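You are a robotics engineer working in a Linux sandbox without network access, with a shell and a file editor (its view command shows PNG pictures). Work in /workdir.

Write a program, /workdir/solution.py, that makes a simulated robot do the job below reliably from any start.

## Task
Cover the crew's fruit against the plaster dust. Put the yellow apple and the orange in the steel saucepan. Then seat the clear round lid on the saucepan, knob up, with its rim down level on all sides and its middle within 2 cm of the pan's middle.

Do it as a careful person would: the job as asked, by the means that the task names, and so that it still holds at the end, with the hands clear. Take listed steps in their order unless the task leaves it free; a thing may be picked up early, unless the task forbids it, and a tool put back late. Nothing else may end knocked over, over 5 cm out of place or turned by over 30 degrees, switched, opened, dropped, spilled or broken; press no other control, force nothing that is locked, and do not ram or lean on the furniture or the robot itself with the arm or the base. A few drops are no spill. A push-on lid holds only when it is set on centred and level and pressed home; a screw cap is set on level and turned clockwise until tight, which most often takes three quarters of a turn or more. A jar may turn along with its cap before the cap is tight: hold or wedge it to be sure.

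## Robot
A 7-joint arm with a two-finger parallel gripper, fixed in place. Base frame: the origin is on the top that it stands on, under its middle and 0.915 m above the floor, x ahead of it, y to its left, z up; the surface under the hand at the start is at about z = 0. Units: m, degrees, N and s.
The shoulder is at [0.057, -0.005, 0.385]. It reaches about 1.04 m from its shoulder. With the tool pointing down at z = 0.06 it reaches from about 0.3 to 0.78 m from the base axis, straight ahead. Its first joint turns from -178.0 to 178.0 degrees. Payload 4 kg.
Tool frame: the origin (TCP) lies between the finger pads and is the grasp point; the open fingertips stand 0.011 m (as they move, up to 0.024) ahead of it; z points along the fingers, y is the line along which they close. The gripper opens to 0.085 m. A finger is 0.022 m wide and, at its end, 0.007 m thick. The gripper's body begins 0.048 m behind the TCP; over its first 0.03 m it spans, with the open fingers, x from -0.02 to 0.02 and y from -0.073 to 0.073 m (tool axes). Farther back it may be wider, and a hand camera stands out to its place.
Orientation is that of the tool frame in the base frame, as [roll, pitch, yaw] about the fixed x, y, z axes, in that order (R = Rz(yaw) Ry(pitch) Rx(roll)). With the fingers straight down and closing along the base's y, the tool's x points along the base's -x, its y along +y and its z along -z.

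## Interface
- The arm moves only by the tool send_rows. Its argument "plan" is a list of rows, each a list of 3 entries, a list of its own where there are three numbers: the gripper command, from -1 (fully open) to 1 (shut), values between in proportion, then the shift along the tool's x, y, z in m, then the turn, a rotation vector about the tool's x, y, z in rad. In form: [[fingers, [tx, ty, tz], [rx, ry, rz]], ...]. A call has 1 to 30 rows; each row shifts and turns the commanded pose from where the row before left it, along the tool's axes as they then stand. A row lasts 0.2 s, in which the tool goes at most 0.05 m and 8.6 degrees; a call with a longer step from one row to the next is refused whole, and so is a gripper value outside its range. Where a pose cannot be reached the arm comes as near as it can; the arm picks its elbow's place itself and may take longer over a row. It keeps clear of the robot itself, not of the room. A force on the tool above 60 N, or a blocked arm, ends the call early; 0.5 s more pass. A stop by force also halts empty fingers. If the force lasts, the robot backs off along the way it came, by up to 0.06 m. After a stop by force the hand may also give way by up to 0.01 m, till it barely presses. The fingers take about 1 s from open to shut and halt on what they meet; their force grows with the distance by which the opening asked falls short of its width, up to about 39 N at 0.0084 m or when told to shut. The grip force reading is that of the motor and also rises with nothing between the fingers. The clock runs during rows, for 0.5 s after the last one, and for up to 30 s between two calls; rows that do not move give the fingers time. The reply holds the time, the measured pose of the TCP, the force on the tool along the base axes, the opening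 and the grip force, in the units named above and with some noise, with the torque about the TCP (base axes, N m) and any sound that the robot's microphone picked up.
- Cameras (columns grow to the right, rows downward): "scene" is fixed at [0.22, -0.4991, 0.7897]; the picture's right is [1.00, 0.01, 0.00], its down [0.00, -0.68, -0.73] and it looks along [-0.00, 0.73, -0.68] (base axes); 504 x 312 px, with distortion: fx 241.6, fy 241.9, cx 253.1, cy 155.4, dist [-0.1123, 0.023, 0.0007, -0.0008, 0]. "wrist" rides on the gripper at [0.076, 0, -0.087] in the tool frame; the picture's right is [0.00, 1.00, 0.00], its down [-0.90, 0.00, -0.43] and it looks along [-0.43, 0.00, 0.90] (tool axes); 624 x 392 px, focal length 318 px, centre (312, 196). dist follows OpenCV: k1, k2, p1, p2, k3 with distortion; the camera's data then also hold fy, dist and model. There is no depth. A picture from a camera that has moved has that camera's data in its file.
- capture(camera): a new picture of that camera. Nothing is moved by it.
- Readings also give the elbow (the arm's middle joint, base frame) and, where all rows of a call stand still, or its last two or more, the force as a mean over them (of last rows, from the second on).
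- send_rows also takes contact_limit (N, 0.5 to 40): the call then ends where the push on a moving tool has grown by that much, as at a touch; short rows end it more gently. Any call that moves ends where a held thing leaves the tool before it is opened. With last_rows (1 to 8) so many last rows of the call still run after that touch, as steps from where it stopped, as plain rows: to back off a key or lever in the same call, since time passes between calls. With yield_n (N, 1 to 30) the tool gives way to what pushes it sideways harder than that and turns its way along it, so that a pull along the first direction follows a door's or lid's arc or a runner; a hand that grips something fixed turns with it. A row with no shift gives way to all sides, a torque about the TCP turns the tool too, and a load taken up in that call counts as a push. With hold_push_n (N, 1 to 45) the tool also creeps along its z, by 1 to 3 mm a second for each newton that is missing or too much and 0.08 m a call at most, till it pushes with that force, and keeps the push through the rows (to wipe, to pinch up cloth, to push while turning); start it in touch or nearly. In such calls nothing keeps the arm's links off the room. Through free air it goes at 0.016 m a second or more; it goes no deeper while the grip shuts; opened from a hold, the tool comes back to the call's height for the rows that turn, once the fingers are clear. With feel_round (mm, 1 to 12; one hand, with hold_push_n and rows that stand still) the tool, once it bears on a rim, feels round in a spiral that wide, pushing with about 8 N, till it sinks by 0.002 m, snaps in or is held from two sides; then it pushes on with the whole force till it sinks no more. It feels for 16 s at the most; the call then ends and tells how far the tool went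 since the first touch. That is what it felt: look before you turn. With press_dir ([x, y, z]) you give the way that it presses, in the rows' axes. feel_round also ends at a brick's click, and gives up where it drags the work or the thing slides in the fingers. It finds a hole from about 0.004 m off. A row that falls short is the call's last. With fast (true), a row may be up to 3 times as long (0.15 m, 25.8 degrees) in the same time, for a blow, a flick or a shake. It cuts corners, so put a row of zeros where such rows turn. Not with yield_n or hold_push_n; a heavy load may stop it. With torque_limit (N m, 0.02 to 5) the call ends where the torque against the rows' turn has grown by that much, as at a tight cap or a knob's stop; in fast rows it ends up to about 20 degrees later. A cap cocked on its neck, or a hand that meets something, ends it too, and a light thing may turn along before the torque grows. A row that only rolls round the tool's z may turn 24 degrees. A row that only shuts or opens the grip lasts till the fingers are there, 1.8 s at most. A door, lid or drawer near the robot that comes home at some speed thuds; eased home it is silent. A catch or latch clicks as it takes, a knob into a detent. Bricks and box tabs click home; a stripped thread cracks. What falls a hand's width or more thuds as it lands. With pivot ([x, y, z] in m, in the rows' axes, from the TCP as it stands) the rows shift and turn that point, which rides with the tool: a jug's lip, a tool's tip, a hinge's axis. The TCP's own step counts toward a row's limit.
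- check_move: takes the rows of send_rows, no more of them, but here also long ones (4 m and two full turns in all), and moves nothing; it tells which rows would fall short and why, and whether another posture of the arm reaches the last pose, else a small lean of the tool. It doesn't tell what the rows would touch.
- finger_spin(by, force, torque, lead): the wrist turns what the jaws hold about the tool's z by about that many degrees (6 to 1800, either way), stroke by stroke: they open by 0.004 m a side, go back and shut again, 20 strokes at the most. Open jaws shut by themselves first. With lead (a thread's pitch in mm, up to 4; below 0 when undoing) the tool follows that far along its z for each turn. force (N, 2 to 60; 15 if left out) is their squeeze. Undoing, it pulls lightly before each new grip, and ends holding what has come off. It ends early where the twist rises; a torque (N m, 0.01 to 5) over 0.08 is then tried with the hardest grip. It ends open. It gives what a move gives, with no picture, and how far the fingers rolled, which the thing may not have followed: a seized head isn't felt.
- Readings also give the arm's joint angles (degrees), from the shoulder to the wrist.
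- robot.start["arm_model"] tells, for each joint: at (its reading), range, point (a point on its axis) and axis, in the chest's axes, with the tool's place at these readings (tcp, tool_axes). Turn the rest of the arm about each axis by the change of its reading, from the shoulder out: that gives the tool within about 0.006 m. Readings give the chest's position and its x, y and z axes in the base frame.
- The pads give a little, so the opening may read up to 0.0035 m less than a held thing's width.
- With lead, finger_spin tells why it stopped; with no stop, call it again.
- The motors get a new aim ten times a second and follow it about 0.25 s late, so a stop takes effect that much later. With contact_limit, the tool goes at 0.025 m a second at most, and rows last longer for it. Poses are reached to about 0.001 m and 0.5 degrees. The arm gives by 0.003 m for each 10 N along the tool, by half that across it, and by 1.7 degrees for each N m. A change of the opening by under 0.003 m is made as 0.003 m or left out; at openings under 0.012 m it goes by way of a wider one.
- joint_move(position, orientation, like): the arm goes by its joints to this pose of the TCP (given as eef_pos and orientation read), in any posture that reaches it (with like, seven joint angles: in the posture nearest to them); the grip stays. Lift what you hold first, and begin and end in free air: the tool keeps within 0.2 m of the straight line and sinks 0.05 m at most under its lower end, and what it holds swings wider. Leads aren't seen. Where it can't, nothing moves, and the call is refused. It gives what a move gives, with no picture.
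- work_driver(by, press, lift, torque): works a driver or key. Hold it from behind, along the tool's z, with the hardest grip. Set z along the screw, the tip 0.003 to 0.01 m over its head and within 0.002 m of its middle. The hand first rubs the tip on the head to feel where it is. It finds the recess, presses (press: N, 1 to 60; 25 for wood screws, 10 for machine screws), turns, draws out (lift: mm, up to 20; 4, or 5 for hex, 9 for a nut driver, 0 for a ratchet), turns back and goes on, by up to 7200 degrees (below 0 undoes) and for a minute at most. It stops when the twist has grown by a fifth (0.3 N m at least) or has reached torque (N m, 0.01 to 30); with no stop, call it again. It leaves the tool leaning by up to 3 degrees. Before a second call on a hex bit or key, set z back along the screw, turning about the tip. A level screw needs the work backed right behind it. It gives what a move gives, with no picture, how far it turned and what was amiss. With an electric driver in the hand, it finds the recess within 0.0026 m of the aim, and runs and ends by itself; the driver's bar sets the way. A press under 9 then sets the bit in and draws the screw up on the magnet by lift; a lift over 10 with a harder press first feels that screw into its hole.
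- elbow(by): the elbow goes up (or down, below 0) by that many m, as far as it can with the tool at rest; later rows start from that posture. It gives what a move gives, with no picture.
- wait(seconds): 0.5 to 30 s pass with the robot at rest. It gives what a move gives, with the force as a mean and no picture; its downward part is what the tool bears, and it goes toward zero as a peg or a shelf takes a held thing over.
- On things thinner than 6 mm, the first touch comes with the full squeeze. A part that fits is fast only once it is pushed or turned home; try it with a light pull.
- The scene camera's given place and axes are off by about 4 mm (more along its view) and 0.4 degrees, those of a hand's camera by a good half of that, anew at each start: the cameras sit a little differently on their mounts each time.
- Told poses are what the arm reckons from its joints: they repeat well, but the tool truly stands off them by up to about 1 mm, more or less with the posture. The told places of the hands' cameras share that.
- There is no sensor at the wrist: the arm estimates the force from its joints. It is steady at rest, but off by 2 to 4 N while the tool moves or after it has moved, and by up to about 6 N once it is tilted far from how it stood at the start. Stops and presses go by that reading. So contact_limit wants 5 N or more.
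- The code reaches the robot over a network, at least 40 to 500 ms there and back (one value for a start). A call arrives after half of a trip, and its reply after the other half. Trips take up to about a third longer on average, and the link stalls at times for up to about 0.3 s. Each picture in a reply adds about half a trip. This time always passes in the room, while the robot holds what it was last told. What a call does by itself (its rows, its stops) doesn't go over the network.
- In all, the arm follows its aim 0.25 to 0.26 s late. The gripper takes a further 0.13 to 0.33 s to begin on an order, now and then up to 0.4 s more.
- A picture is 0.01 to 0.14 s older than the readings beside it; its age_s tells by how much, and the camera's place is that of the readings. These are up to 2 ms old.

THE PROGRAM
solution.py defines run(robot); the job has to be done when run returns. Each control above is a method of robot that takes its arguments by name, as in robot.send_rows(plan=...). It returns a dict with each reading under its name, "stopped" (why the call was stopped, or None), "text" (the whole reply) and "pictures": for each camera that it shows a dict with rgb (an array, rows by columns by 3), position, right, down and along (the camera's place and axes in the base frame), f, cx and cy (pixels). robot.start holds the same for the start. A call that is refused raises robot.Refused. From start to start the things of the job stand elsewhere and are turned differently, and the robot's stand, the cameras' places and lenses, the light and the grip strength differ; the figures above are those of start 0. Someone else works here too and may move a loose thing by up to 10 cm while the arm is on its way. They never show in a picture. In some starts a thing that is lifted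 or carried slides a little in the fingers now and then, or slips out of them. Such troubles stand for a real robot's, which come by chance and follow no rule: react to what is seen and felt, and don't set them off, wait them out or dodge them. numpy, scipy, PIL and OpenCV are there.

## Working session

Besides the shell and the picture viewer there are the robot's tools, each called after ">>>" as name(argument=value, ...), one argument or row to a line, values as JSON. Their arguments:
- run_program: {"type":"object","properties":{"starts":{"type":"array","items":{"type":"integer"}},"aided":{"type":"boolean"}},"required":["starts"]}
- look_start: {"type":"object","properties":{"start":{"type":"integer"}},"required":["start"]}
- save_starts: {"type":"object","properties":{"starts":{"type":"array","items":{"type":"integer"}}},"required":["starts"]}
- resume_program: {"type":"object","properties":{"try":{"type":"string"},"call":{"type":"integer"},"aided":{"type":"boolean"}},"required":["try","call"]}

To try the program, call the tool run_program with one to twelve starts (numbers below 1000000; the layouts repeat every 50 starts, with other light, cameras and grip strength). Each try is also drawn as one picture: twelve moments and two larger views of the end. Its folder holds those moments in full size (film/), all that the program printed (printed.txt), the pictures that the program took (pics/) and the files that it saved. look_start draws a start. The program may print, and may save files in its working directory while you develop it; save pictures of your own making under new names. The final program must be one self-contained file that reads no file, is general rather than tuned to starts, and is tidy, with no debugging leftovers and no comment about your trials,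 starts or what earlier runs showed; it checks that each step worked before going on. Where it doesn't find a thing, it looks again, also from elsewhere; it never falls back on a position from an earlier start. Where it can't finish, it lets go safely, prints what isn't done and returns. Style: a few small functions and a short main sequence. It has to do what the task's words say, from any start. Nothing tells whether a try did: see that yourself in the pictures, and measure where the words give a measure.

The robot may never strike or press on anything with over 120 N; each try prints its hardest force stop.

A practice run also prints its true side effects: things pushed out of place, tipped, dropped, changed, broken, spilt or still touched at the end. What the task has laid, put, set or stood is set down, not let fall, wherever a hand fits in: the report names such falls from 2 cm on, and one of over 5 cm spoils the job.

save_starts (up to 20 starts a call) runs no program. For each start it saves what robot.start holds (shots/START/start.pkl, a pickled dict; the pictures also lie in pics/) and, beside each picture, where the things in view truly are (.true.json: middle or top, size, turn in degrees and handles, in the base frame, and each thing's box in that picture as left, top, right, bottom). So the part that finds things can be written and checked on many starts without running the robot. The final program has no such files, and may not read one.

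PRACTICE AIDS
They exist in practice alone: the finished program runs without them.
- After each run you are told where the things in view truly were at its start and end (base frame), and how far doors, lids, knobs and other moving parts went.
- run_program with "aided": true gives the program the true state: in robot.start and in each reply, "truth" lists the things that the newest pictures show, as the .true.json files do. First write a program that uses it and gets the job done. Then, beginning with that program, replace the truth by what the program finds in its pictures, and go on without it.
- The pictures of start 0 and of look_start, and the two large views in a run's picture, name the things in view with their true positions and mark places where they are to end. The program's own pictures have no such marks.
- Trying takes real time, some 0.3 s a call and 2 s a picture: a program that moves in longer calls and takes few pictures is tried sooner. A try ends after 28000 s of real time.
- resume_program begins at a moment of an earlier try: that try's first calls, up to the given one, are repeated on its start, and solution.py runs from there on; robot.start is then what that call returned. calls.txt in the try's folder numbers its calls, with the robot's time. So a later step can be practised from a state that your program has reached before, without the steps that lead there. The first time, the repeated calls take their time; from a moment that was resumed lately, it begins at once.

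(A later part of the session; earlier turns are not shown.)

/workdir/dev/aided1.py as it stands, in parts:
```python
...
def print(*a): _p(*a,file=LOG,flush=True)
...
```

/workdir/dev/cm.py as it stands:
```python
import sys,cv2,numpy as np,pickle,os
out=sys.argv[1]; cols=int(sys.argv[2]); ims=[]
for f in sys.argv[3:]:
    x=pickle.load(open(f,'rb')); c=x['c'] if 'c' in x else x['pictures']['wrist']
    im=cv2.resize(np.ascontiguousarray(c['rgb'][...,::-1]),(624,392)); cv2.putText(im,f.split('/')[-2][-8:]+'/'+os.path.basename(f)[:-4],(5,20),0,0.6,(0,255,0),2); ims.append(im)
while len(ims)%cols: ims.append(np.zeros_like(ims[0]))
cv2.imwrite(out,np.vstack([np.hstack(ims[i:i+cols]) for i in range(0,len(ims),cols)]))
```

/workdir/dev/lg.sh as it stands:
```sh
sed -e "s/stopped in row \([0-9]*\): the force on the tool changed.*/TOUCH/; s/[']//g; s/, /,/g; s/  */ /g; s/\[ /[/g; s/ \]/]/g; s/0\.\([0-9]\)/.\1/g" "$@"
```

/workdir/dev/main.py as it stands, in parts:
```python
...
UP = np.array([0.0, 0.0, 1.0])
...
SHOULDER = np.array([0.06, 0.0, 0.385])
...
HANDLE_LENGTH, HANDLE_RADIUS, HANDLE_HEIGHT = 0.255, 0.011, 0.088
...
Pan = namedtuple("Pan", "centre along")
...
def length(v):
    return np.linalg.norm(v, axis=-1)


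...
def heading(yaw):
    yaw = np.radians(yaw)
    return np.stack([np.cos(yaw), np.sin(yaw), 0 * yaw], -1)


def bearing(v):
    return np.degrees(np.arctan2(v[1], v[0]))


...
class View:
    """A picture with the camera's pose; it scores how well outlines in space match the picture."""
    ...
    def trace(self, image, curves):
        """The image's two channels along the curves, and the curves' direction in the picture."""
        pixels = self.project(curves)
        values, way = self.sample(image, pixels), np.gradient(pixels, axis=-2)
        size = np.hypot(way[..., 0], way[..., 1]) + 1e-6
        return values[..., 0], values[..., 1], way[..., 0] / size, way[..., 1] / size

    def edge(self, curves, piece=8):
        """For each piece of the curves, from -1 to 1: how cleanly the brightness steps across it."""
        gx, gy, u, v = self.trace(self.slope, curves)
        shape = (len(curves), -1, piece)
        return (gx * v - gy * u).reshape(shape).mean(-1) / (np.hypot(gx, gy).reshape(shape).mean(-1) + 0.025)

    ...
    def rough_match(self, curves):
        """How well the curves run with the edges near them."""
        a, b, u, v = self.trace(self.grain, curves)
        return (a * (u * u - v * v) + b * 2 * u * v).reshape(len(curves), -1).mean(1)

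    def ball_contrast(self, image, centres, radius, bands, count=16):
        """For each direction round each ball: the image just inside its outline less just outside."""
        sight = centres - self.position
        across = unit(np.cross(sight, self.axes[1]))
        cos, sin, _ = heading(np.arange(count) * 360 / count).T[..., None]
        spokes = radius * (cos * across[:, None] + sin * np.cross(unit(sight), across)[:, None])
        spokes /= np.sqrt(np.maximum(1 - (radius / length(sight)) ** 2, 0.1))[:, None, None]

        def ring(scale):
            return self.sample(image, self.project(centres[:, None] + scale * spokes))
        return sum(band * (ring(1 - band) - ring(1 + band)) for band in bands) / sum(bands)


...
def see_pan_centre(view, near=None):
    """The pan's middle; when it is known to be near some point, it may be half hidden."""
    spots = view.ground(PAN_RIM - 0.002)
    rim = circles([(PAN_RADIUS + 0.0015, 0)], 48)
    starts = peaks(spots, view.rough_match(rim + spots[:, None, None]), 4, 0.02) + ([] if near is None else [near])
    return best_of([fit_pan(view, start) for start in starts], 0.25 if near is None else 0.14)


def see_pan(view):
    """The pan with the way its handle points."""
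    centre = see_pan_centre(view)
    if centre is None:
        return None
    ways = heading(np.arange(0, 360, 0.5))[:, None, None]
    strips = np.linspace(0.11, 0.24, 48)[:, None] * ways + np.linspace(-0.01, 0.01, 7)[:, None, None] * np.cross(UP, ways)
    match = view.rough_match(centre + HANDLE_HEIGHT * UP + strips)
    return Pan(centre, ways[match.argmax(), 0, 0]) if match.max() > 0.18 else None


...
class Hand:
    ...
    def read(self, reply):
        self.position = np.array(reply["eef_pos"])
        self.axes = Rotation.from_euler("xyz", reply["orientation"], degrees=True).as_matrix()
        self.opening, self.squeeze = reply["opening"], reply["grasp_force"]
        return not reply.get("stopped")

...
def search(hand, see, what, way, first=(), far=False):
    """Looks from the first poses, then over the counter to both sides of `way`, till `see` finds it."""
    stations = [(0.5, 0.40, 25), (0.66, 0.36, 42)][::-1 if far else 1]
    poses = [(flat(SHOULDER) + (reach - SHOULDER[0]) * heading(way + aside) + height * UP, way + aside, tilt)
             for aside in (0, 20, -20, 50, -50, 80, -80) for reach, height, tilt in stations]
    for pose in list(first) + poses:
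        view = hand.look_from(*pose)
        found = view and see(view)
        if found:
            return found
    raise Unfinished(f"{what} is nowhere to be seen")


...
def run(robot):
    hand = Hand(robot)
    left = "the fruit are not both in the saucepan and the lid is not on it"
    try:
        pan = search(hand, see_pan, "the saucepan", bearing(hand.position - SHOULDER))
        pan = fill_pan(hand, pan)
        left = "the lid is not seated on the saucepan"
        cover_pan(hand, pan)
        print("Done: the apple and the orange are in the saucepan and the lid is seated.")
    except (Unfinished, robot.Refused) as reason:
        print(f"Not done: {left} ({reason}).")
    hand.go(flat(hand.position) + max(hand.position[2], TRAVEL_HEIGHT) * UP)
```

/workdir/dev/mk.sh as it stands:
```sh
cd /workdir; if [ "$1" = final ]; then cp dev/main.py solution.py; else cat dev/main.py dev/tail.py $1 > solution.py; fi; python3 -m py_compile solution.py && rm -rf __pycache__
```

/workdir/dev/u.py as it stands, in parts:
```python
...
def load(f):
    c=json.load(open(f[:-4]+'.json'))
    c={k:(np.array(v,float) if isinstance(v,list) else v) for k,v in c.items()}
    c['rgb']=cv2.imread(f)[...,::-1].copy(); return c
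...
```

View /workdir/dev/v.png

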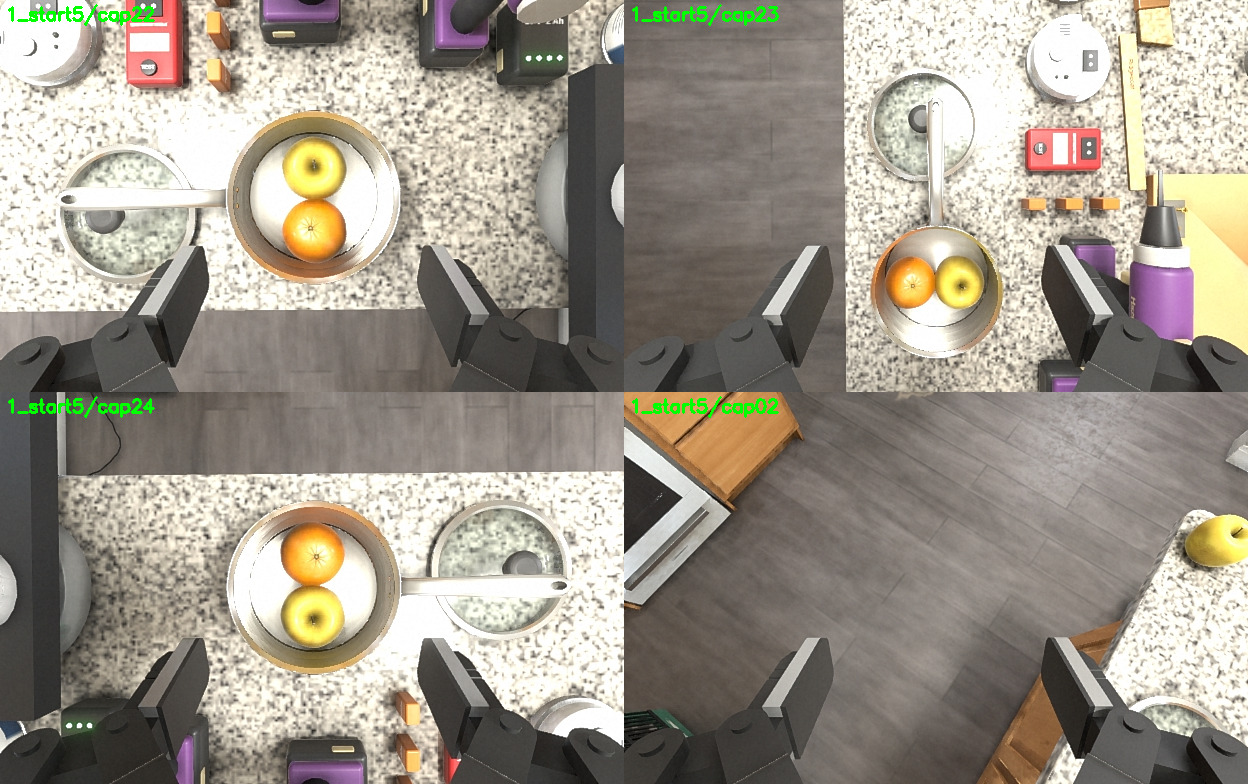

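```bash
cd /workdir && cat dev/data.py | head -50; python3 dev/cm.py dev/v.png 3 runs/011_start5/cap0[1-6].pkl; bash dev/lg.sh runs/011_start5/log.txt | head -24 | cut -c1-150; python3 - <<'E'
import pickle,numpy as np
for s in range(40):
    d=pickle.load(open(f'shots/{s}/start.pkl','rb'))
    import json,glob
    f=glob.glob(f'shots/{s}/pics/*scene*.true.json')+glob.glob(f'shots/{s}/*scene*.true.json')
    t=json.load(open(f[0])) if f else None
    t=t if isinstance(t,list) else t.get('things',t)
    p=[x for x in t if x['name']=='saucepan' and 'top' in x]
    print(s,np.round(d['eef_pos'],2),np.round(d['orientation']),p[0]['top'] if p else None, round(d['joint angles'][0]))
E
```

```text
import pickle,glob,numpy as np
from p0 import *
STARTS=(1,2,3,4,5,6,7,9,11,12,13,16)
try: CAL=pickle.load(open('cal.pkl','rb'))
except Exception:
    CAL={s:calib(pickle.load(open(f'../shots/{s}/start.pkl','rb'))['pictures']['wrist'])[0] for s in range(40)}; pickle.dump(CAL,open('cal.pkl','wb'))
def caps(s,run='007'):
    out={}
    for f in sorted(glob.glob(f'../runs/{run}_start{s}/cap*.pkl')):
        x=pickle.load(open(f,'rb'))
        if x['c']['rgb'].shape[1]!=624: continue
        T={}
        for t in x['truth']:
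            if t['name']=='saucepan' and 'top' in t: T['pan']=np.array(t['top'][:2]+[0.])
            elif 'centre' in t: T[t['name']]=t
        if 'pan' not in T and 'saucepan' in T:
            t=T['saucepan']; a=np.radians(t['yaw']); T['pan']=np.array([t['centre'][0]-.083*np.cos(a),t['centre'][1]-.083*np.sin(a),0])
        x['T']=T; out[int(f[-6:-4])]=x
    return out
def view(x,s,cal=1,told=False):
    c=x['c']; p,R=pose_of(x['r']); A=np.array([c['right'],c['down'],c['along']])
    return View(c,(c['position'] if told else p+R@CAM_P)+R@(CAL[s]*cal),A)
 = camera_shift [.0037 -.0005 -.0058]
1 search>look_from join [.4212,.251,.4005] F [-.1,.3,1.1] o .0851 .0 [20 3 -15 110 1 42 -1] t 7.8 
 cap 1 ple[.966,.103,.033] pan[.4,.0,.005] nge[.94,-.073,.036] lid[.64,.02,.029]
 = see_pan_centre None [.2,.16,.13,.13]
 = see_pan None
4 search>look_from join [.552,.3429,.3602] F [-.7,-2.2,2.1] o .0851 .1 [46 20 15 108 -28 12 26] t 12.4 
 cap 2 ple[.966,.103,.033] pan[.4,.0,.005] nge[.94,-.073,.036] lid[.64,.02,.029]
 = see_pan_centre None [.13,.13,.1,.1]
 = see_pan None
7 search>look_from join [.3125,.3599,.3997] F [-.3,-.6,.4] o .0851 .1 [46 3 -10 110 1 42 0] t 17.1 
 cap 3 ple[.966,.103,.033] pan[.4,.0,.005] nge[.94,-.073,.036] lid[.64,.02,.029]
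 = see_pan_centre None [.19,.19,.15,.11]
 = see_pan None
10 search>look_from join [.405,.4907,.3594] F [.7,-3.4,3.1] o .0851 .1 [44 21 -14 107 30 12 -28] t 21.7 
 cap 4 ple[.966,.103,.033] pan[.4,.0,.005] nge[.94,-.073,.036] lid[.64,.02,.029]
 = see_pan_centre None [.2,.17,.17,.13]
 = see_pan None
13 search>look_from join [.4852,.1121,.4] F [.1,1.3,-.2] o .0851 .0 [6 3 -9 110 1 41 0] t 26.6 
 cap 5 ple[.966,.103,.033] pan[.4,.0,.005] nge[.94,-.073,.036] lid[.64,.02,.029]
 = see_pan_centre [.3987 -.0005 0.] [.26,.12,.11,.1]
 = see_pan Pan [.3987 -.0005 0.] 1.0
16 survey_pan>search>look_from join [.3986,-.0304,.2998] F [-.2,.4,1.3] o .0851 .1 [-36 20 -14 111 -21 62 125] t 36.0 
 cap 6 ple[.966,.103,.033] pan[.4,.0,.005] nge[.94,-.073,.036] lid[.64,.02,.029]
 = see_pan_centre [.3999 -.0009 0.] [.38,.38,.38,.13]
0 [0.52 0.04 0.31] [ 180.    0. -180.] [0.4, 0.0, 0.005] -30
1 [ 0.49 -0.24  0.31] [180.   0. 180.] [0.4, 0.0, 0.005] -14
2 [ 0.48 -0.09  0.41] [180.   0. 180.] [0.4, 0.0, 0.005] 24
3 [0.54 0.06 0.36] [-180.   -0. -180.] [0.4, 0.0, 0.005] -23
4 [0.33 0.27 0.35] [-180.    0.  180.] [0.4, 0.0, 0.005] 38
5 [0.46 0.28 0.36] [-180.    0.  180.] [0.4, 0.0, 0.005] 18
6 [0.47 0.28 0.35] [180.   0. 180.] [0.4, 0.0, 0.005] 25
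7 [ 0.42 -0.33  0.36] [-180.    0.  180.] [0.4, 0.0, 0.005] -37
8 [0.43 0.15 0.4 ] [-180.    0.  180.] [0.4, 0.0, 0.005] -19
9 [ 0.44 -0.32  0.37] [-180.    0. -180.] [0.4, 0.0, 0.005] -30
10 [0.46 0.19 0.39] [-180.    0.  180.] [0.4, 0.0, 0.005] -2
11 [0.51 0.17 0.31] [-180.    0.  180.] [0.4, 0.0, 0.005] -4
12 [ 0.21 -0.41  0.36] [180.   0. 180.] [0.283, -0.283, 0.005] -67
13 [0.45 0.3  0.37] [180.   0. 180.] [0.4, 0.0, 0.005] 32
14 [ 0.4  -0.37  0.35] [-180.    0.  180.] [0.4, 0.0, 0.005] -39
15 [ 0.52 -0.14  0.33] [-180.    0.  180.] None 12
16 [ 0.45 -0.28  0.32] [ 180.    0. -180.] [0.4, 0.0, 0.005] -22
17 [0.54 0.06 0.35] [ 180.    0. -180.] [0.4, 0.0, 0.005] -24
18 [0.45 0.09 0.41] [-180.    0. -180.] [0.4, 0.0, 0.005] -31
19 [ 0.49 -0.24  0.32] [-180.    0.  180.] [0.4, 0.0, 0.005] -12
20 [ 0.49 -0.08  0.4 ] [180.   0. 180.] [0.4, 0.0, 0.005] 25
21 [ 0.54 -0.08  0.4 ] [180.   0. 180.] [0.4, 0.0, 0.005] 16
22 [0.38 0.37 0.35] [-180.    0.  180.] [0.4, 0.0, 0.005] 45
23 [ 0.43 -0.15  0.42] [-180.    0. -180.] [0.4, 0.0, 0.005] 16
24 [0.45 0.1  0.36] [-180.    0.  180.] [0.4, 0.0, 0.005] -19
25 [ 0.4  -0.32  0.41] [-180.    0.  180.] [0.4, 0.0, 0.005] -30
26 [0.44 0.26 0.4 ] [-180.    0.  180.] [0.4, 0.0, 0.005] 23
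27 [ 0.53 -0.12  0.35] [-180.    0.  180.] [0.4, 0.0, 0.005] 17
28 [0.44 0.03 0.39] [180.   0. 180.] [0.4, 0.0, 0.005] 128
29 [ 0.47 -0.27  0.33] [-180.    0. -180.] [0.4, 0.0, 0.005] -20
30 [0.57 0.15 0.37] [-180.    0.  180.] [0.4, 0.0, 0.005] -7
31 [0.48 0.25 0.4 ] [-180.    0.  180.] [0.4, 0.0, 0.005] 17
32 [ 0.47 -0.28  0.37] [-180.    0.  180.] [0.4, 0.0, 0.005] -18
33 [0.52 0.17 0.41] [ 180.    0. -180.] [0.4, 0.0, 0.005] -4
34 [0.46 0.29 0.34] [180.   0. 180.] [0.4, 0.0, 0.005] 23
35 [0.46 0.03 0.38] [-180.   -0. -180.] [0.4, 0.0, 0.005] -40
36 [0.48 0.   0.38] [-180.    0.  180.] [0.4, 0.0, 0.005] -46
37 [ 0.46 -0.01  0.37] [ 180.    0. -180.] [0.4, 0.0, 0.005] 53
38 [ 0.54 -0.09  0.39] [180.   0. 180.] [0.4, 0.0, 0.005] 13
39 [0.55 0.07 0.32] [-180.    0.  180.] None -23
```

View /workdir/dev/v.png

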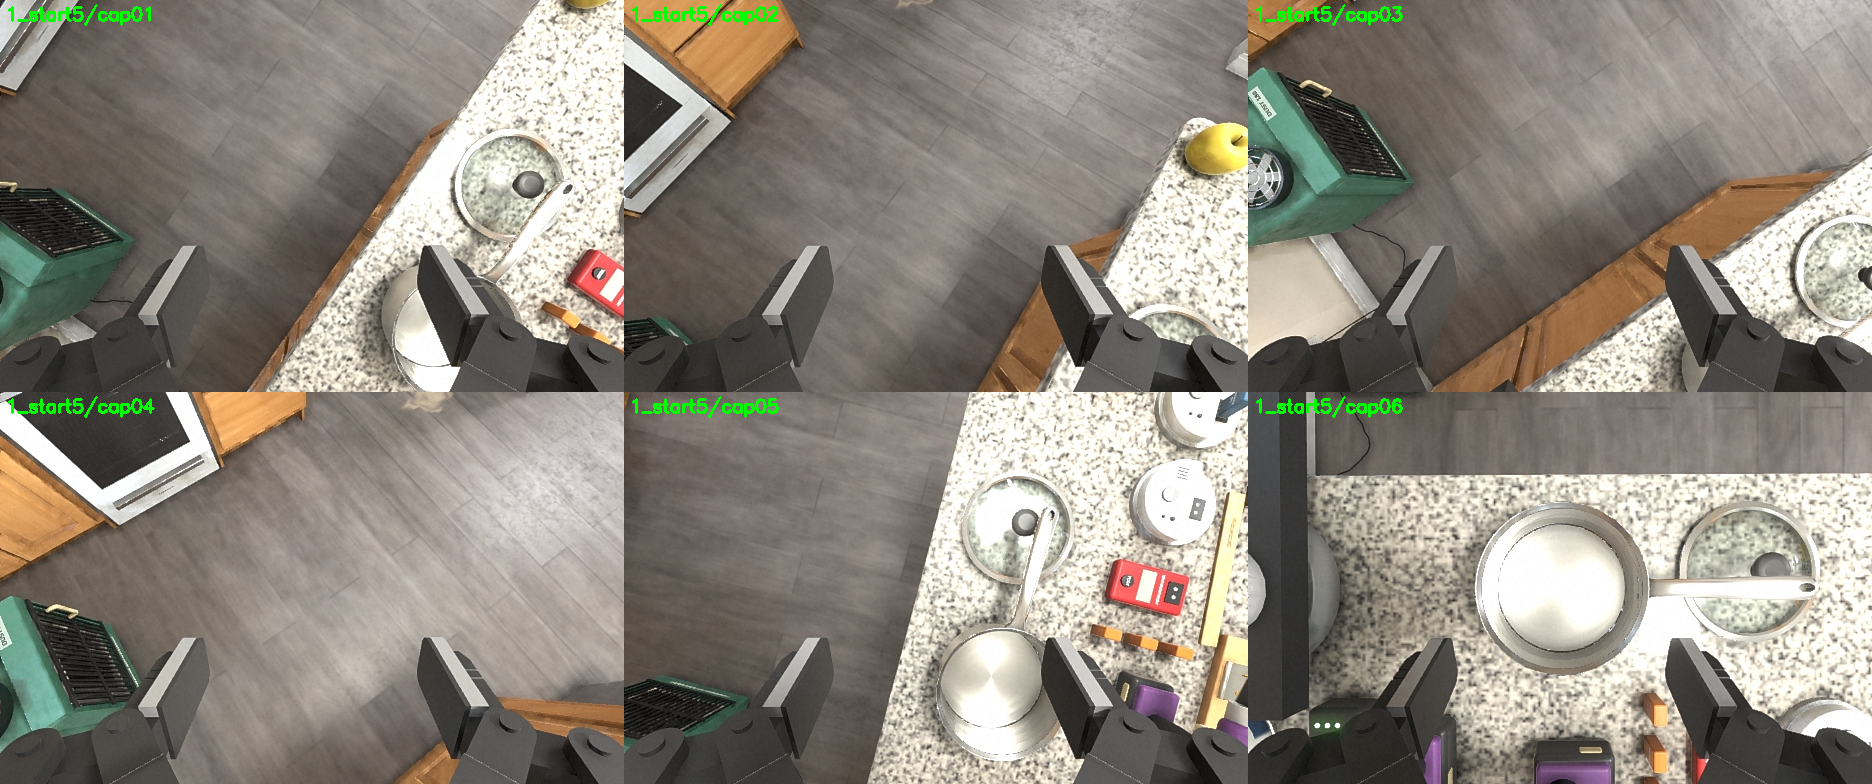

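```bash
cd /workdir/dev && cat > ds.py <<'E'
import pickle,glob,re,numpy as np,sys
from main import *
def load(pattern):
    out=[]
    for d in sorted(glob.glob('../runs/'+pattern)):
        for f in sorted(glob.glob(d+'/cap*.pkl'),key=lambda f:int(re.findall(r'cap(\d+)',f)[0])):
            x=pickle.load(open(f,'rb'))
            if 'cam' not in x: continue
            T={}
            for t in x['truth']:
                if t['name']=='saucepan' and 'top' in t: T['pan']=np.array(t['top'][:2]+[0.])
                elif 'centre' in t: T[t['name']]=t
            if 'pan' not in T and 'saucepan' in T:
                t=T['saucepan']; a=np.radians(t['yaw']); T['pan']=np.array([t['centre'][0]-.083*np.cos(a),t['centre'][1]-.083*np.sin(a),0])
            x['T']=T; x['f']=f[8:-4]; x['p']=np.array(x['r']['eef_pos']); out.append(x)
    return out
def view(x):
    c=x['c']; R=Rotation.from_euler('xyz',x['r']['orientation'],degrees=True).as_matrix()
    return View(c,x['p']+R@x['cam'],np.array([c['right'],c['down'],c['along']]))
E
cat > h1.py <<'E'
from ds import *
for x in load('01[01]_*'):
    if x['p'][2]<0.28 or 'saucepan' not in x['T']: continue
    v=view(x); c=see_pan_centre(v)
    if c is None: continue
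    yaw=x['T']['saucepan']['yaw']; A=np.arange(0,360,.5)
    ways=heading(A)[:,None,None]; res=[]
    def strips(offs,r0=.11,r1=.24): return c+HANDLE_HEIGHT*UP+np.linspace(r0,r1,48)[:,None]*ways+np.array(offs)[:,None,None]*np.cross(UP,ways)
    m1=v.rough_match(strips(np.linspace(-.01,.01,7)))
    # edges: best of lateral offsets on either side
    offs=np.arange(-.013,.0131,.001); S=strips(offs)
    e=v.edge(S,16).reshape(len(A),len(offs),3)**2
    m2=(e[:,:9].max(1).mean(1)+e[:,-9:].max(1).mean(1))/2
    gx,gy,u,w=v.trace(v.slope,strips(np.linspace(-.011,.011,12)))
    al=np.abs(gx*u+gy*w).mean((1,2)); ac=np.abs(gx*w-gy*u).mean((1,2)); m3=(ac-al)/(ac+al+.01)
    off=np.abs((A-yaw+180)%360-180)
    s=''
    for m in (m1,m2,m3): s+=' | %.2f %.2f err %.1f'%(m[off<4].max(),m[off>10].max(),off[m.argmax()])
    print(x['f'],np.round(x['p'],2),np.round(length(c-x['T']['pan']),3),s)
E
python3 h1.py
```

```text
010_start1/cap03 [ 0.49 -0.07  0.4 ] 0.001  | 0.40 0.16 err 0.5 | 0.41 0.14 err 0.5 | 0.47 0.17 err 0.5
010_start1/cap04 [ 0.4  -0.03  0.3 ] 0.001  | 0.37 0.12 err 0.0 | 0.43 0.17 err 0.5 | 0.54 0.14 err 0.0
010_start1/cap10 [ 0.4  -0.03  0.3 ] 0.0  | 0.38 0.12 err 0.0 | 0.43 0.18 err 0.5 | 0.54 0.14 err 0.0
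010_start1/cap16 [ 0.4  -0.03  0.3 ] 0.001  | 0.38 0.11 err 0.0 | 0.43 0.18 err 0.0 | 0.54 0.14 err 0.0
010_start1/cap22 [ 0.4  -0.03  0.3 ] 0.0  | 0.38 0.12 err 0.0 | 0.43 0.18 err 0.5 | 0.53 0.15 err 0.0
010_start1/cap28 [ 0.4  -0.03  0.3 ] 0.001  | 0.38 0.12 err 0.0 | 0.43 0.18 err 0.5 | 0.55 0.14 err 0.0
010_start1/cap34 [ 0.4  -0.03  0.3 ] 0.001  | 0.37 0.13 err 0.0 | 0.43 0.18 err 0.5 | 0.54 0.16 err 0.0
010_start1/cap35 [0.66 0.02 0.3 ] 0.002  | 0.31 0.16 err 0.5 | 0.35 0.19 err 0.0 | 0.46 0.16 err 0.5
010_start12/cap01 [ 0.21 -0.41  0.4 ] 0.001  | 0.44 0.24 err 1.0 | 0.52 0.17 err 0.5 | 0.54 0.29 err 1.0
010_start12/cap02 [ 0.26 -0.3   0.3 ] 0.001  | 0.42 0.12 err 0.0 | 0.51 0.20 err 0.5 | 0.58 0.17 err 0.0
010_start12/cap08 [ 0.26 -0.3   0.3 ] 0.001  | 0.42 0.12 err 0.0 | 0.53 0.21 err 0.5 | 0.59 0.17 err 0.0
010_start12/cap14 [ 0.26 -0.3   0.3 ] 0.001  | 0.40 0.12 err 0.5 | 0.52 0.22 err 1.0 | 0.57 0.17 err 0.0
010_start12/cap20 [ 0.26 -0.3   0.3 ] 0.001  | 0.42 0.12 err 0.0 | 0.52 0.21 err 0.5 | 0.59 0.17 err 0.0
010_start12/cap26 [ 0.31 -0.27  0.3 ] 0.0  | 0.43 0.12 err 0.5 | 0.52 0.16 err 0.5 | 0.58 0.14 err 0.0
010_start12/cap27 [ 0.48 -0.45  0.3 ] 0.001  | 0.31 0.15 err 0.5 | 0.38 0.16 err 0.0 | 0.48 0.16 err 0.0
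011_start1/cap03 [ 0.49 -0.07  0.4 ] 0.001  | 0.40 0.15 err 0.5 | 0.42 0.14 err 0.5 | 0.47 0.17 err 0.5
011_start1/cap04 [ 0.4  -0.03  0.3 ] 0.001  | 0.38 0.11 err 0.0 | 0.44 0.17 err 0.0 | 0.55 0.14 err 0.0
011_start1/cap10 [ 0.4  -0.03  0.3 ] 0.0  | 0.37 0.12 err 0.0 | 0.45 0.17 err 0.5 | 0.54 0.14 err 0.0
011_start1/cap16 [0.4  0.03 0.3 ] 0.001  | 0.36 0.11 err 0.0 | 0.46 0.14 err 0.0 | 0.54 0.14 err 0.0
011_start1/cap17 [0.65 0.02 0.3 ] 0.002  | 0.31 0.15 err 0.5 | 0.37 0.18 err 0.0 | 0.48 0.16 err 0.0
011_start13/cap05 [0.48 0.14 0.4 ] 0.002  | 0.33 0.19 err 0.5 | 0.46 0.21 err 1.0 | 0.47 0.21 err 0.5
011_start13/cap06 [ 0.4  -0.03  0.3 ] 0.001  | 0.33 0.13 err 0.0 | 0.40 0.23 err 1.0 | 0.50 0.17 err 0.0
011_start13/cap12 [ 0.4  -0.03  0.3 ] 0.0  | 0.29 0.13 err 0.0 | 0.38 0.19 err 0.5 | 0.48 0.15 err 0.0
011_start13/cap18 [0.4  0.03 0.3 ] 0.002  | 0.34 0.12 err 0.0 | 0.47 0.17 err 0.0 | 0.54 0.15 err 0.0
011_start13/cap19 [0.66 0.02 0.3 ] 0.001  | 0.30 0.15 err 0.5 | 0.35 0.17 err 0.5 | 0.47 0.14 err 0.5
011_start2/cap01 [ 0.49 -0.1   0.4 ] 0.003  | 0.42 0.17 err 0.5 | 0.43 0.17 err 0.0 | 0.47 0.20 err 1.0
011_start2/cap02 [ 0.4  -0.03  0.3 ] 0.001  | 0.37 0.12 err 0.0 | 0.49 0.20 err 0.5 | 0.57 0.15 err 0.0
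011_start2/cap08 [ 0.4  -0.03  0.3 ] 0.001  | 0.37 0.13 err 0.0 | 0.46 0.18 err 0.5 | 0.56 0.16 err 0.0
011_start2/cap14 [0.4  0.03 0.3 ] 0.002  | 0.37 0.11 err 0.0 | 0.52 0.15 err 0.5 | 0.57 0.13 err 0.0
011_start2/cap15 [0.65 0.02 0.3 ] 0.002  | 0.32 0.15 err 0.0 | 0.38 0.15 err 0.5 | 0.48 0.16 err 0.0
011_start20/cap01 [ 0.49 -0.08  0.4 ] 0.002  | 0.42 0.15 err 0.5 | 0.37 0.13 err 0.5 | 0.47 0.17 err 0.5
011_start20/cap02 [ 0.4  -0.03  0.3 ] 0.001  | 0.43 0.11 err 0.0 | 0.45 0.18 err 0.0 | 0.58 0.14 err 0.0
011_start20/cap08 [ 0.4  -0.03  0.3 ] 0.001  | 0.38 0.11 err 0.0 | 0.48 0.18 err 0.0 | 0.57 0.14 err 0.0
011_start20/cap14 [0.4  0.03 0.3 ] 0.002  | 0.42 0.12 err 0.0 | 0.47 0.14 err 0.5 | 0.58 0.14 err 0.0
011_start20/cap15 [0.65 0.02 0.3 ] 0.002  | 0.28 0.15 err 0.5 | 0.32 0.15 err 0.0 | 0.44 0.16 err 0.0
011_start5/cap05 [0.49 0.11 0.4 ] 0.001  | 0.27 0.15 err 1.0 | 0.41 0.23 err 1.0 | 0.44 0.18 err 0.0
011_start5/cap06 [ 0.4  -0.03  0.3 ] 0.001  | 0.21 0.13 err 0.5 | 0.30 0.19 err 0.0 | 0.40 0.16 err 0.0
011_start5/cap12 [ 0.4  -0.03  0.3 ] 0.001  | 0.16 0.13 err 0.5 | 0.25 0.18 err 0.5 | 0.34 0.16 err 0.0
011_start5/cap13 [ 0.5 -0.   0.4] 0.002  | 0.29 0.14 err 0.5 | 0.33 0.16 err 0.0 | 0.48 0.16 err 0.5
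011_start5/cap14 [ 0.4  -0.03  0.3 ] 0.001  | 0.18 0.13 err 0.5 | 0.26 0.19 err 0.0 | 0.37 0.16 err 0.0
011_start5/cap15 [ 0.5 -0.   0.4] 0.002  | 0.31 0.14 err 1.0 | 0.33 0.18 err 0.0 | 0.50 0.16 err 0.5
011_start5/cap16 [ 0.4  -0.03  0.3 ] 0.001  | 0.20 0.13 err 0.5 | 0.28 0.18 err 0.0 | 0.40 0.16 err 0.5
011_start5/cap22 [0.4  0.03 0.3 ] 0.001  | 0.17 0.11 err 0.5 | 0.29 0.16 err 0.5 | 0.38 0.15 err 0.0
011_start5/cap23 [ 0.5 -0.   0.4] 0.002  | 0.30 0.13 err 0.5 | 0.33 0.16 err 0.0 | 0.49 0.15 err 0.5
011_start5/cap24 [ 0.4  -0.03  0.3 ] 0.001  | 0.18 0.14 err 0.5 | 0.26 0.18 err 0.0 | 0.37 0.16 err 0.5
011_start5/cap25 [ 0.5 -0.   0.4] 0.002  | 0.33 0.13 err 0.5 | 0.32 0.16 err 0.5 | 0.48 0.15 err 0.5
011_start5/cap26 [ 0.4  -0.03  0.3 ] 0.001  | 0.17 0.14 err 0.5 | 0.26 0.19 err 0.5 | 0.36 0.16 err 0.0
011_start5/cap27 [ 0.5 -0.   0.4] 0.002  | 0.29 0.14 err 0.5 | 0.30 0.17 err 5.5 | 0.48 0.16 err 0.0
011_start7/cap07 [0.5  0.06 0.4 ] 0.002  | 0.45 0.13 err 0.0 | 0.40 0.16 err 0.0 | 0.54 0.15 err 0.0
011_start7/cap08 [ 0.4  -0.03  0.3 ] 0.001  | 0.37 0.11 err 0.0 | 0.45 0.17 err 0.5 | 0.54 0.15 err 0.0
011_start7/cap14 [ 0.4  -0.03  0.3 ] 0.001  | 0.38 0.12 err 0.0 | 0.45 0.18 err 0.5 | 0.55 0.14 err 0.0
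011_start7/cap20 [0.4  0.03 0.3 ] 0.001  | 0.39 0.11 err 0.0 | 0.46 0.15 err 0.0 | 0.56 0.14 err 0.0
011_start7/cap21 [0.66 0.02 0.3 ] 0.001  | 0.26 0.16 err 0.5 | 0.30 0.14 err 0.0 | 0.42 0.17 err 0.0
```

```bash
cd /workdir && python3 - <<'E'
s=open('dev/main.py').read()
s=s.replace('''    def ball_contrast(self, image''','''    def streakiness(self, curves):
        """How much more the brightness varies across the curves than along them."""
        gx, gy, u, v = self.trace(self.slope, curves)
        across, along = np.abs(gx * v - gy * u).mean((1, 2)), np.abs(gx * u + gy * v).mean((1, 2))
        return (across - along) / (across + along + 0.01)

    def ball_contrast(self, image''')
s=s.replace('''np.linspace(-0.01, 0.01, 7)[:, None, None] * np.cross(UP, ways)
    match = view.rough_match(centre + HANDLE_HEIGHT * UP + strips)
    return Pan(centre, ways[match.argmax(), 0, 0]) if match.max() > 0.18 else None''','''np.linspace(-1, 1, 12)[:, None, None] * HANDLE_RADIUS * np.cross(UP, ways)
    match = view.streakiness(centre + HANDLE_HEIGHT * UP + strips)
    return Pan(centre, ways[match.argmax(), 0, 0]) if match.max() > 0.25 else None''')
s=s.replace('''search(hand, see_pan, "the saucepan", bearing(hand.position - SHOULDER))''','''search(hand, see_pan, "the saucepan", 0)''')
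s=s.replace("(0, 20, -20, 50, -50, 80, -80)","(0, -22, 22, -45, 45, -70, 70)")
open('dev/main.py','w').write(s)
E
bash dev/mk.sh; bash dev/lg.sh runs/011_start7/log.txt | grep -v " wait " | cut -c1-170 | sed -n '/cap 21/,$p'
```

```text
 cap 21 ple[.397,.036,.038] pan[.4,.0,.005] nge[.403,-.036,.043]14 lid[.64,.02,.029]
 = see_lid Lid c=[.6398 .0208 .029] tilt .0 [.33,.12,.09]
 = choose ([.6397 .0231 .0574],yaw 92 tilt -28)
86 take_lid>open_to send [.656,.0204,.3002] F [-.1,-.8,-.1] o .0641 .1 [-4 44 -8 60 1 75 89] t 17.0 
88 take_lid>go send [.6376,.0774,.1587] F [.4,.2,1.0] o .0641 .1 [25 58 8 67 22 67 61] t 173.2 
 cap 22 ple[.397,.036,.038] pan[.4,.0,.005] nge[.403,-.036,.043]14 lid[.64,.02,.029]
 = follow_lid Lid c=[.64 .0208 .0293] tilt .6 [.32]
 = seated False
91 take_lid>go send [.6389,.0487,.1062] F [1.6,.6,.1] o .0641 .1 [23 61 9 70 22 59 60] t 176.3 
 cap 23 ple[.397,.036,.038] pan[.4,.0,.005] nge[.403,-.036,.043]14 lid[.64,.02,.029]
 = follow_lid Lid c=[.6403 .0203 .0286] tilt .1 [.31]
 = seated False
94 take_lid>go send [.6392,.0225,.057] F [-.2,1.4,1.9] o .0641 .1 [21 66 10 71 23 53 60] t 181.4 
 cap 24 ple[.397,.036,.038] pan[.4,.0,.005] nge[.403,-.036,.043]14 lid[.64,.02,.029]
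 = follow_lid Lid c=[.6399 .0198 .0286] tilt .1 [.22]
 = seated False
97 take_lid>open_to send [.6395,.0234,.0585] F [-2.4,1.8,5.5] o .0408 32.0 [21 65 9 72 23 53 60] t 185.6 
99 lift_lid>move_lid>go send [.6389,.0228,.0599] F [-.3,.0,-2.4] o .0408 32.4 [21 65 9 72 23 53 60] t 187.8 
 cap 25 ple[.397,.036,.038] pan[.4,.0,.005] nge[.403,-.036,.043]14 lid[.64,.019,.032]
 = follow_lid Lid c=[.6399 .019 .0312] tilt .0 [.24]
102 lift_lid>move_lid>go send [.638,.1137,.0896] F [.6,1.3,-1.2] o .0408 32.2 [27 65 7 64 21 64 57] t 192.2 
 cap 26 ple[.397,.036,.038] pan[.4,.0,.005] nge[.403,-.036,.043]14 lid[.638,.11,.06]
 = follow_lid Lid c=[.6382 .1099 .0598] tilt .1 [.23]
105 lift_lid>move_lid>go send [.6378,.1124,.1807] F [.3,-.8,-1.8] o .0408 32.0 [27 57 7 62 21 72 60] t 195.9 
 cap 27 ple[.397,.036,.038] pan[.4,.0,.005] nge[.403,-.036,.043]14 lid[.638,.109,.151]
 = follow_lid Lid c=[.6385 .1095 .1511] tilt .2 [.19]
108 seat_lid>move_lid>go send [.4009,.0025,.1808] F [1.5,1.4,-2.0] o .0408 32.2 [32 33 13 122 31 40 44] t 20.4 
 cap 28 ple[.397,.036,.038] pan[.4,.0,.005] nge[.403,-.036,.043]14 lid[.401,-.002,.152]
 = follow_lid Lid c=[.401 -.0016 .151] tilt .6 [.19]
 = see_pan_centre [.4001 .0001 0.] [.2,.2,.11,.1,.1]
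111 seat_lid>move_lid>go send [.3999,.0036,.1631] F [.8,1.2,-1.9] o .0408 32.1 [34 36 15 122 30 36 44] t 203.5 
 cap 29 ple[.397,.036,.038] pan[.4,.0,.005] nge[.403,-.036,.043]14 lid[.4,.0,.133]
 = follow_lid Lid c=[.4001 -.0001 .1324] tilt .6 [.2]
 = see_pan_centre [.4002 .001 0.] [.14,.14,.14,.1,.09]
114 seat_lid>move_lid>go send [.4009,.0032,.1445] F [.0,.6,-2.4] o .0408 32.4 [34 39 15 122 31 33 42] t 207.6 TOUCH
 cap 30 ple[.397,.036,.038] pan[.4,.0,.005] nge[.403,-.036,.043]14 lid[.401,-.001,.115]
 = follow_lid Lid c=[.4008 -.0006 .1147] tilt .7 [.22]
117 seat_lid>move_lid>go send [.4002,.0038,.1447] F [.6,.6,-.5] o .0408 31.9 [34 39 15 122 31 33 42] t 21.5 
 cap 31 ple[.397,.036,.038] pan[.4,.0,.005] nge[.403,-.036,.043]13 lid[.4,.0,.115]
 = follow_lid Lid c=[.4 .0002 .1148] tilt .7 [.21]
120 seat_lid>open_to send [.4001,.004,.1434] F [.6,.7,.9] o .0636 .1 [34 39 15 122 31 33 42] t 214.0 
 cap 32 ple[.397,.036,.038] pan[.4,.0,.005] nge[.404,-.036,.043]13 lid[.4,.0,.115]
 = follow_lid Lid c=[.4001 .0002 .1147] tilt .6 [.23]
124 seat_lid>withdraw>open_to send [.4001,.004,.1435] F [.8,.4,1.1] o .0727 .0 [34 39 15 122 31 33 42] t 218.6 
126 seat_lid>withdraw>go send [.3976,.055,.2404] F [.5,.9,.1] o .0727 .0 [38 27 10 115 25 54 46] t 221.9 
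127 seat_lid>withdraw>open_to send [.3976,.055,.2404] F [.5,1.0,.2] o .0852 .0 [38 27 10 115 25 54 46] t 223.3 
 = seated True
129 go send [.3983,.0551,.3001] F [1.1,-.6,1.3] o .0852 .2 [37 20 9 110 24 65 50] t 225.8 
END 225.8 caps 32 calls 129 cpu 10
```

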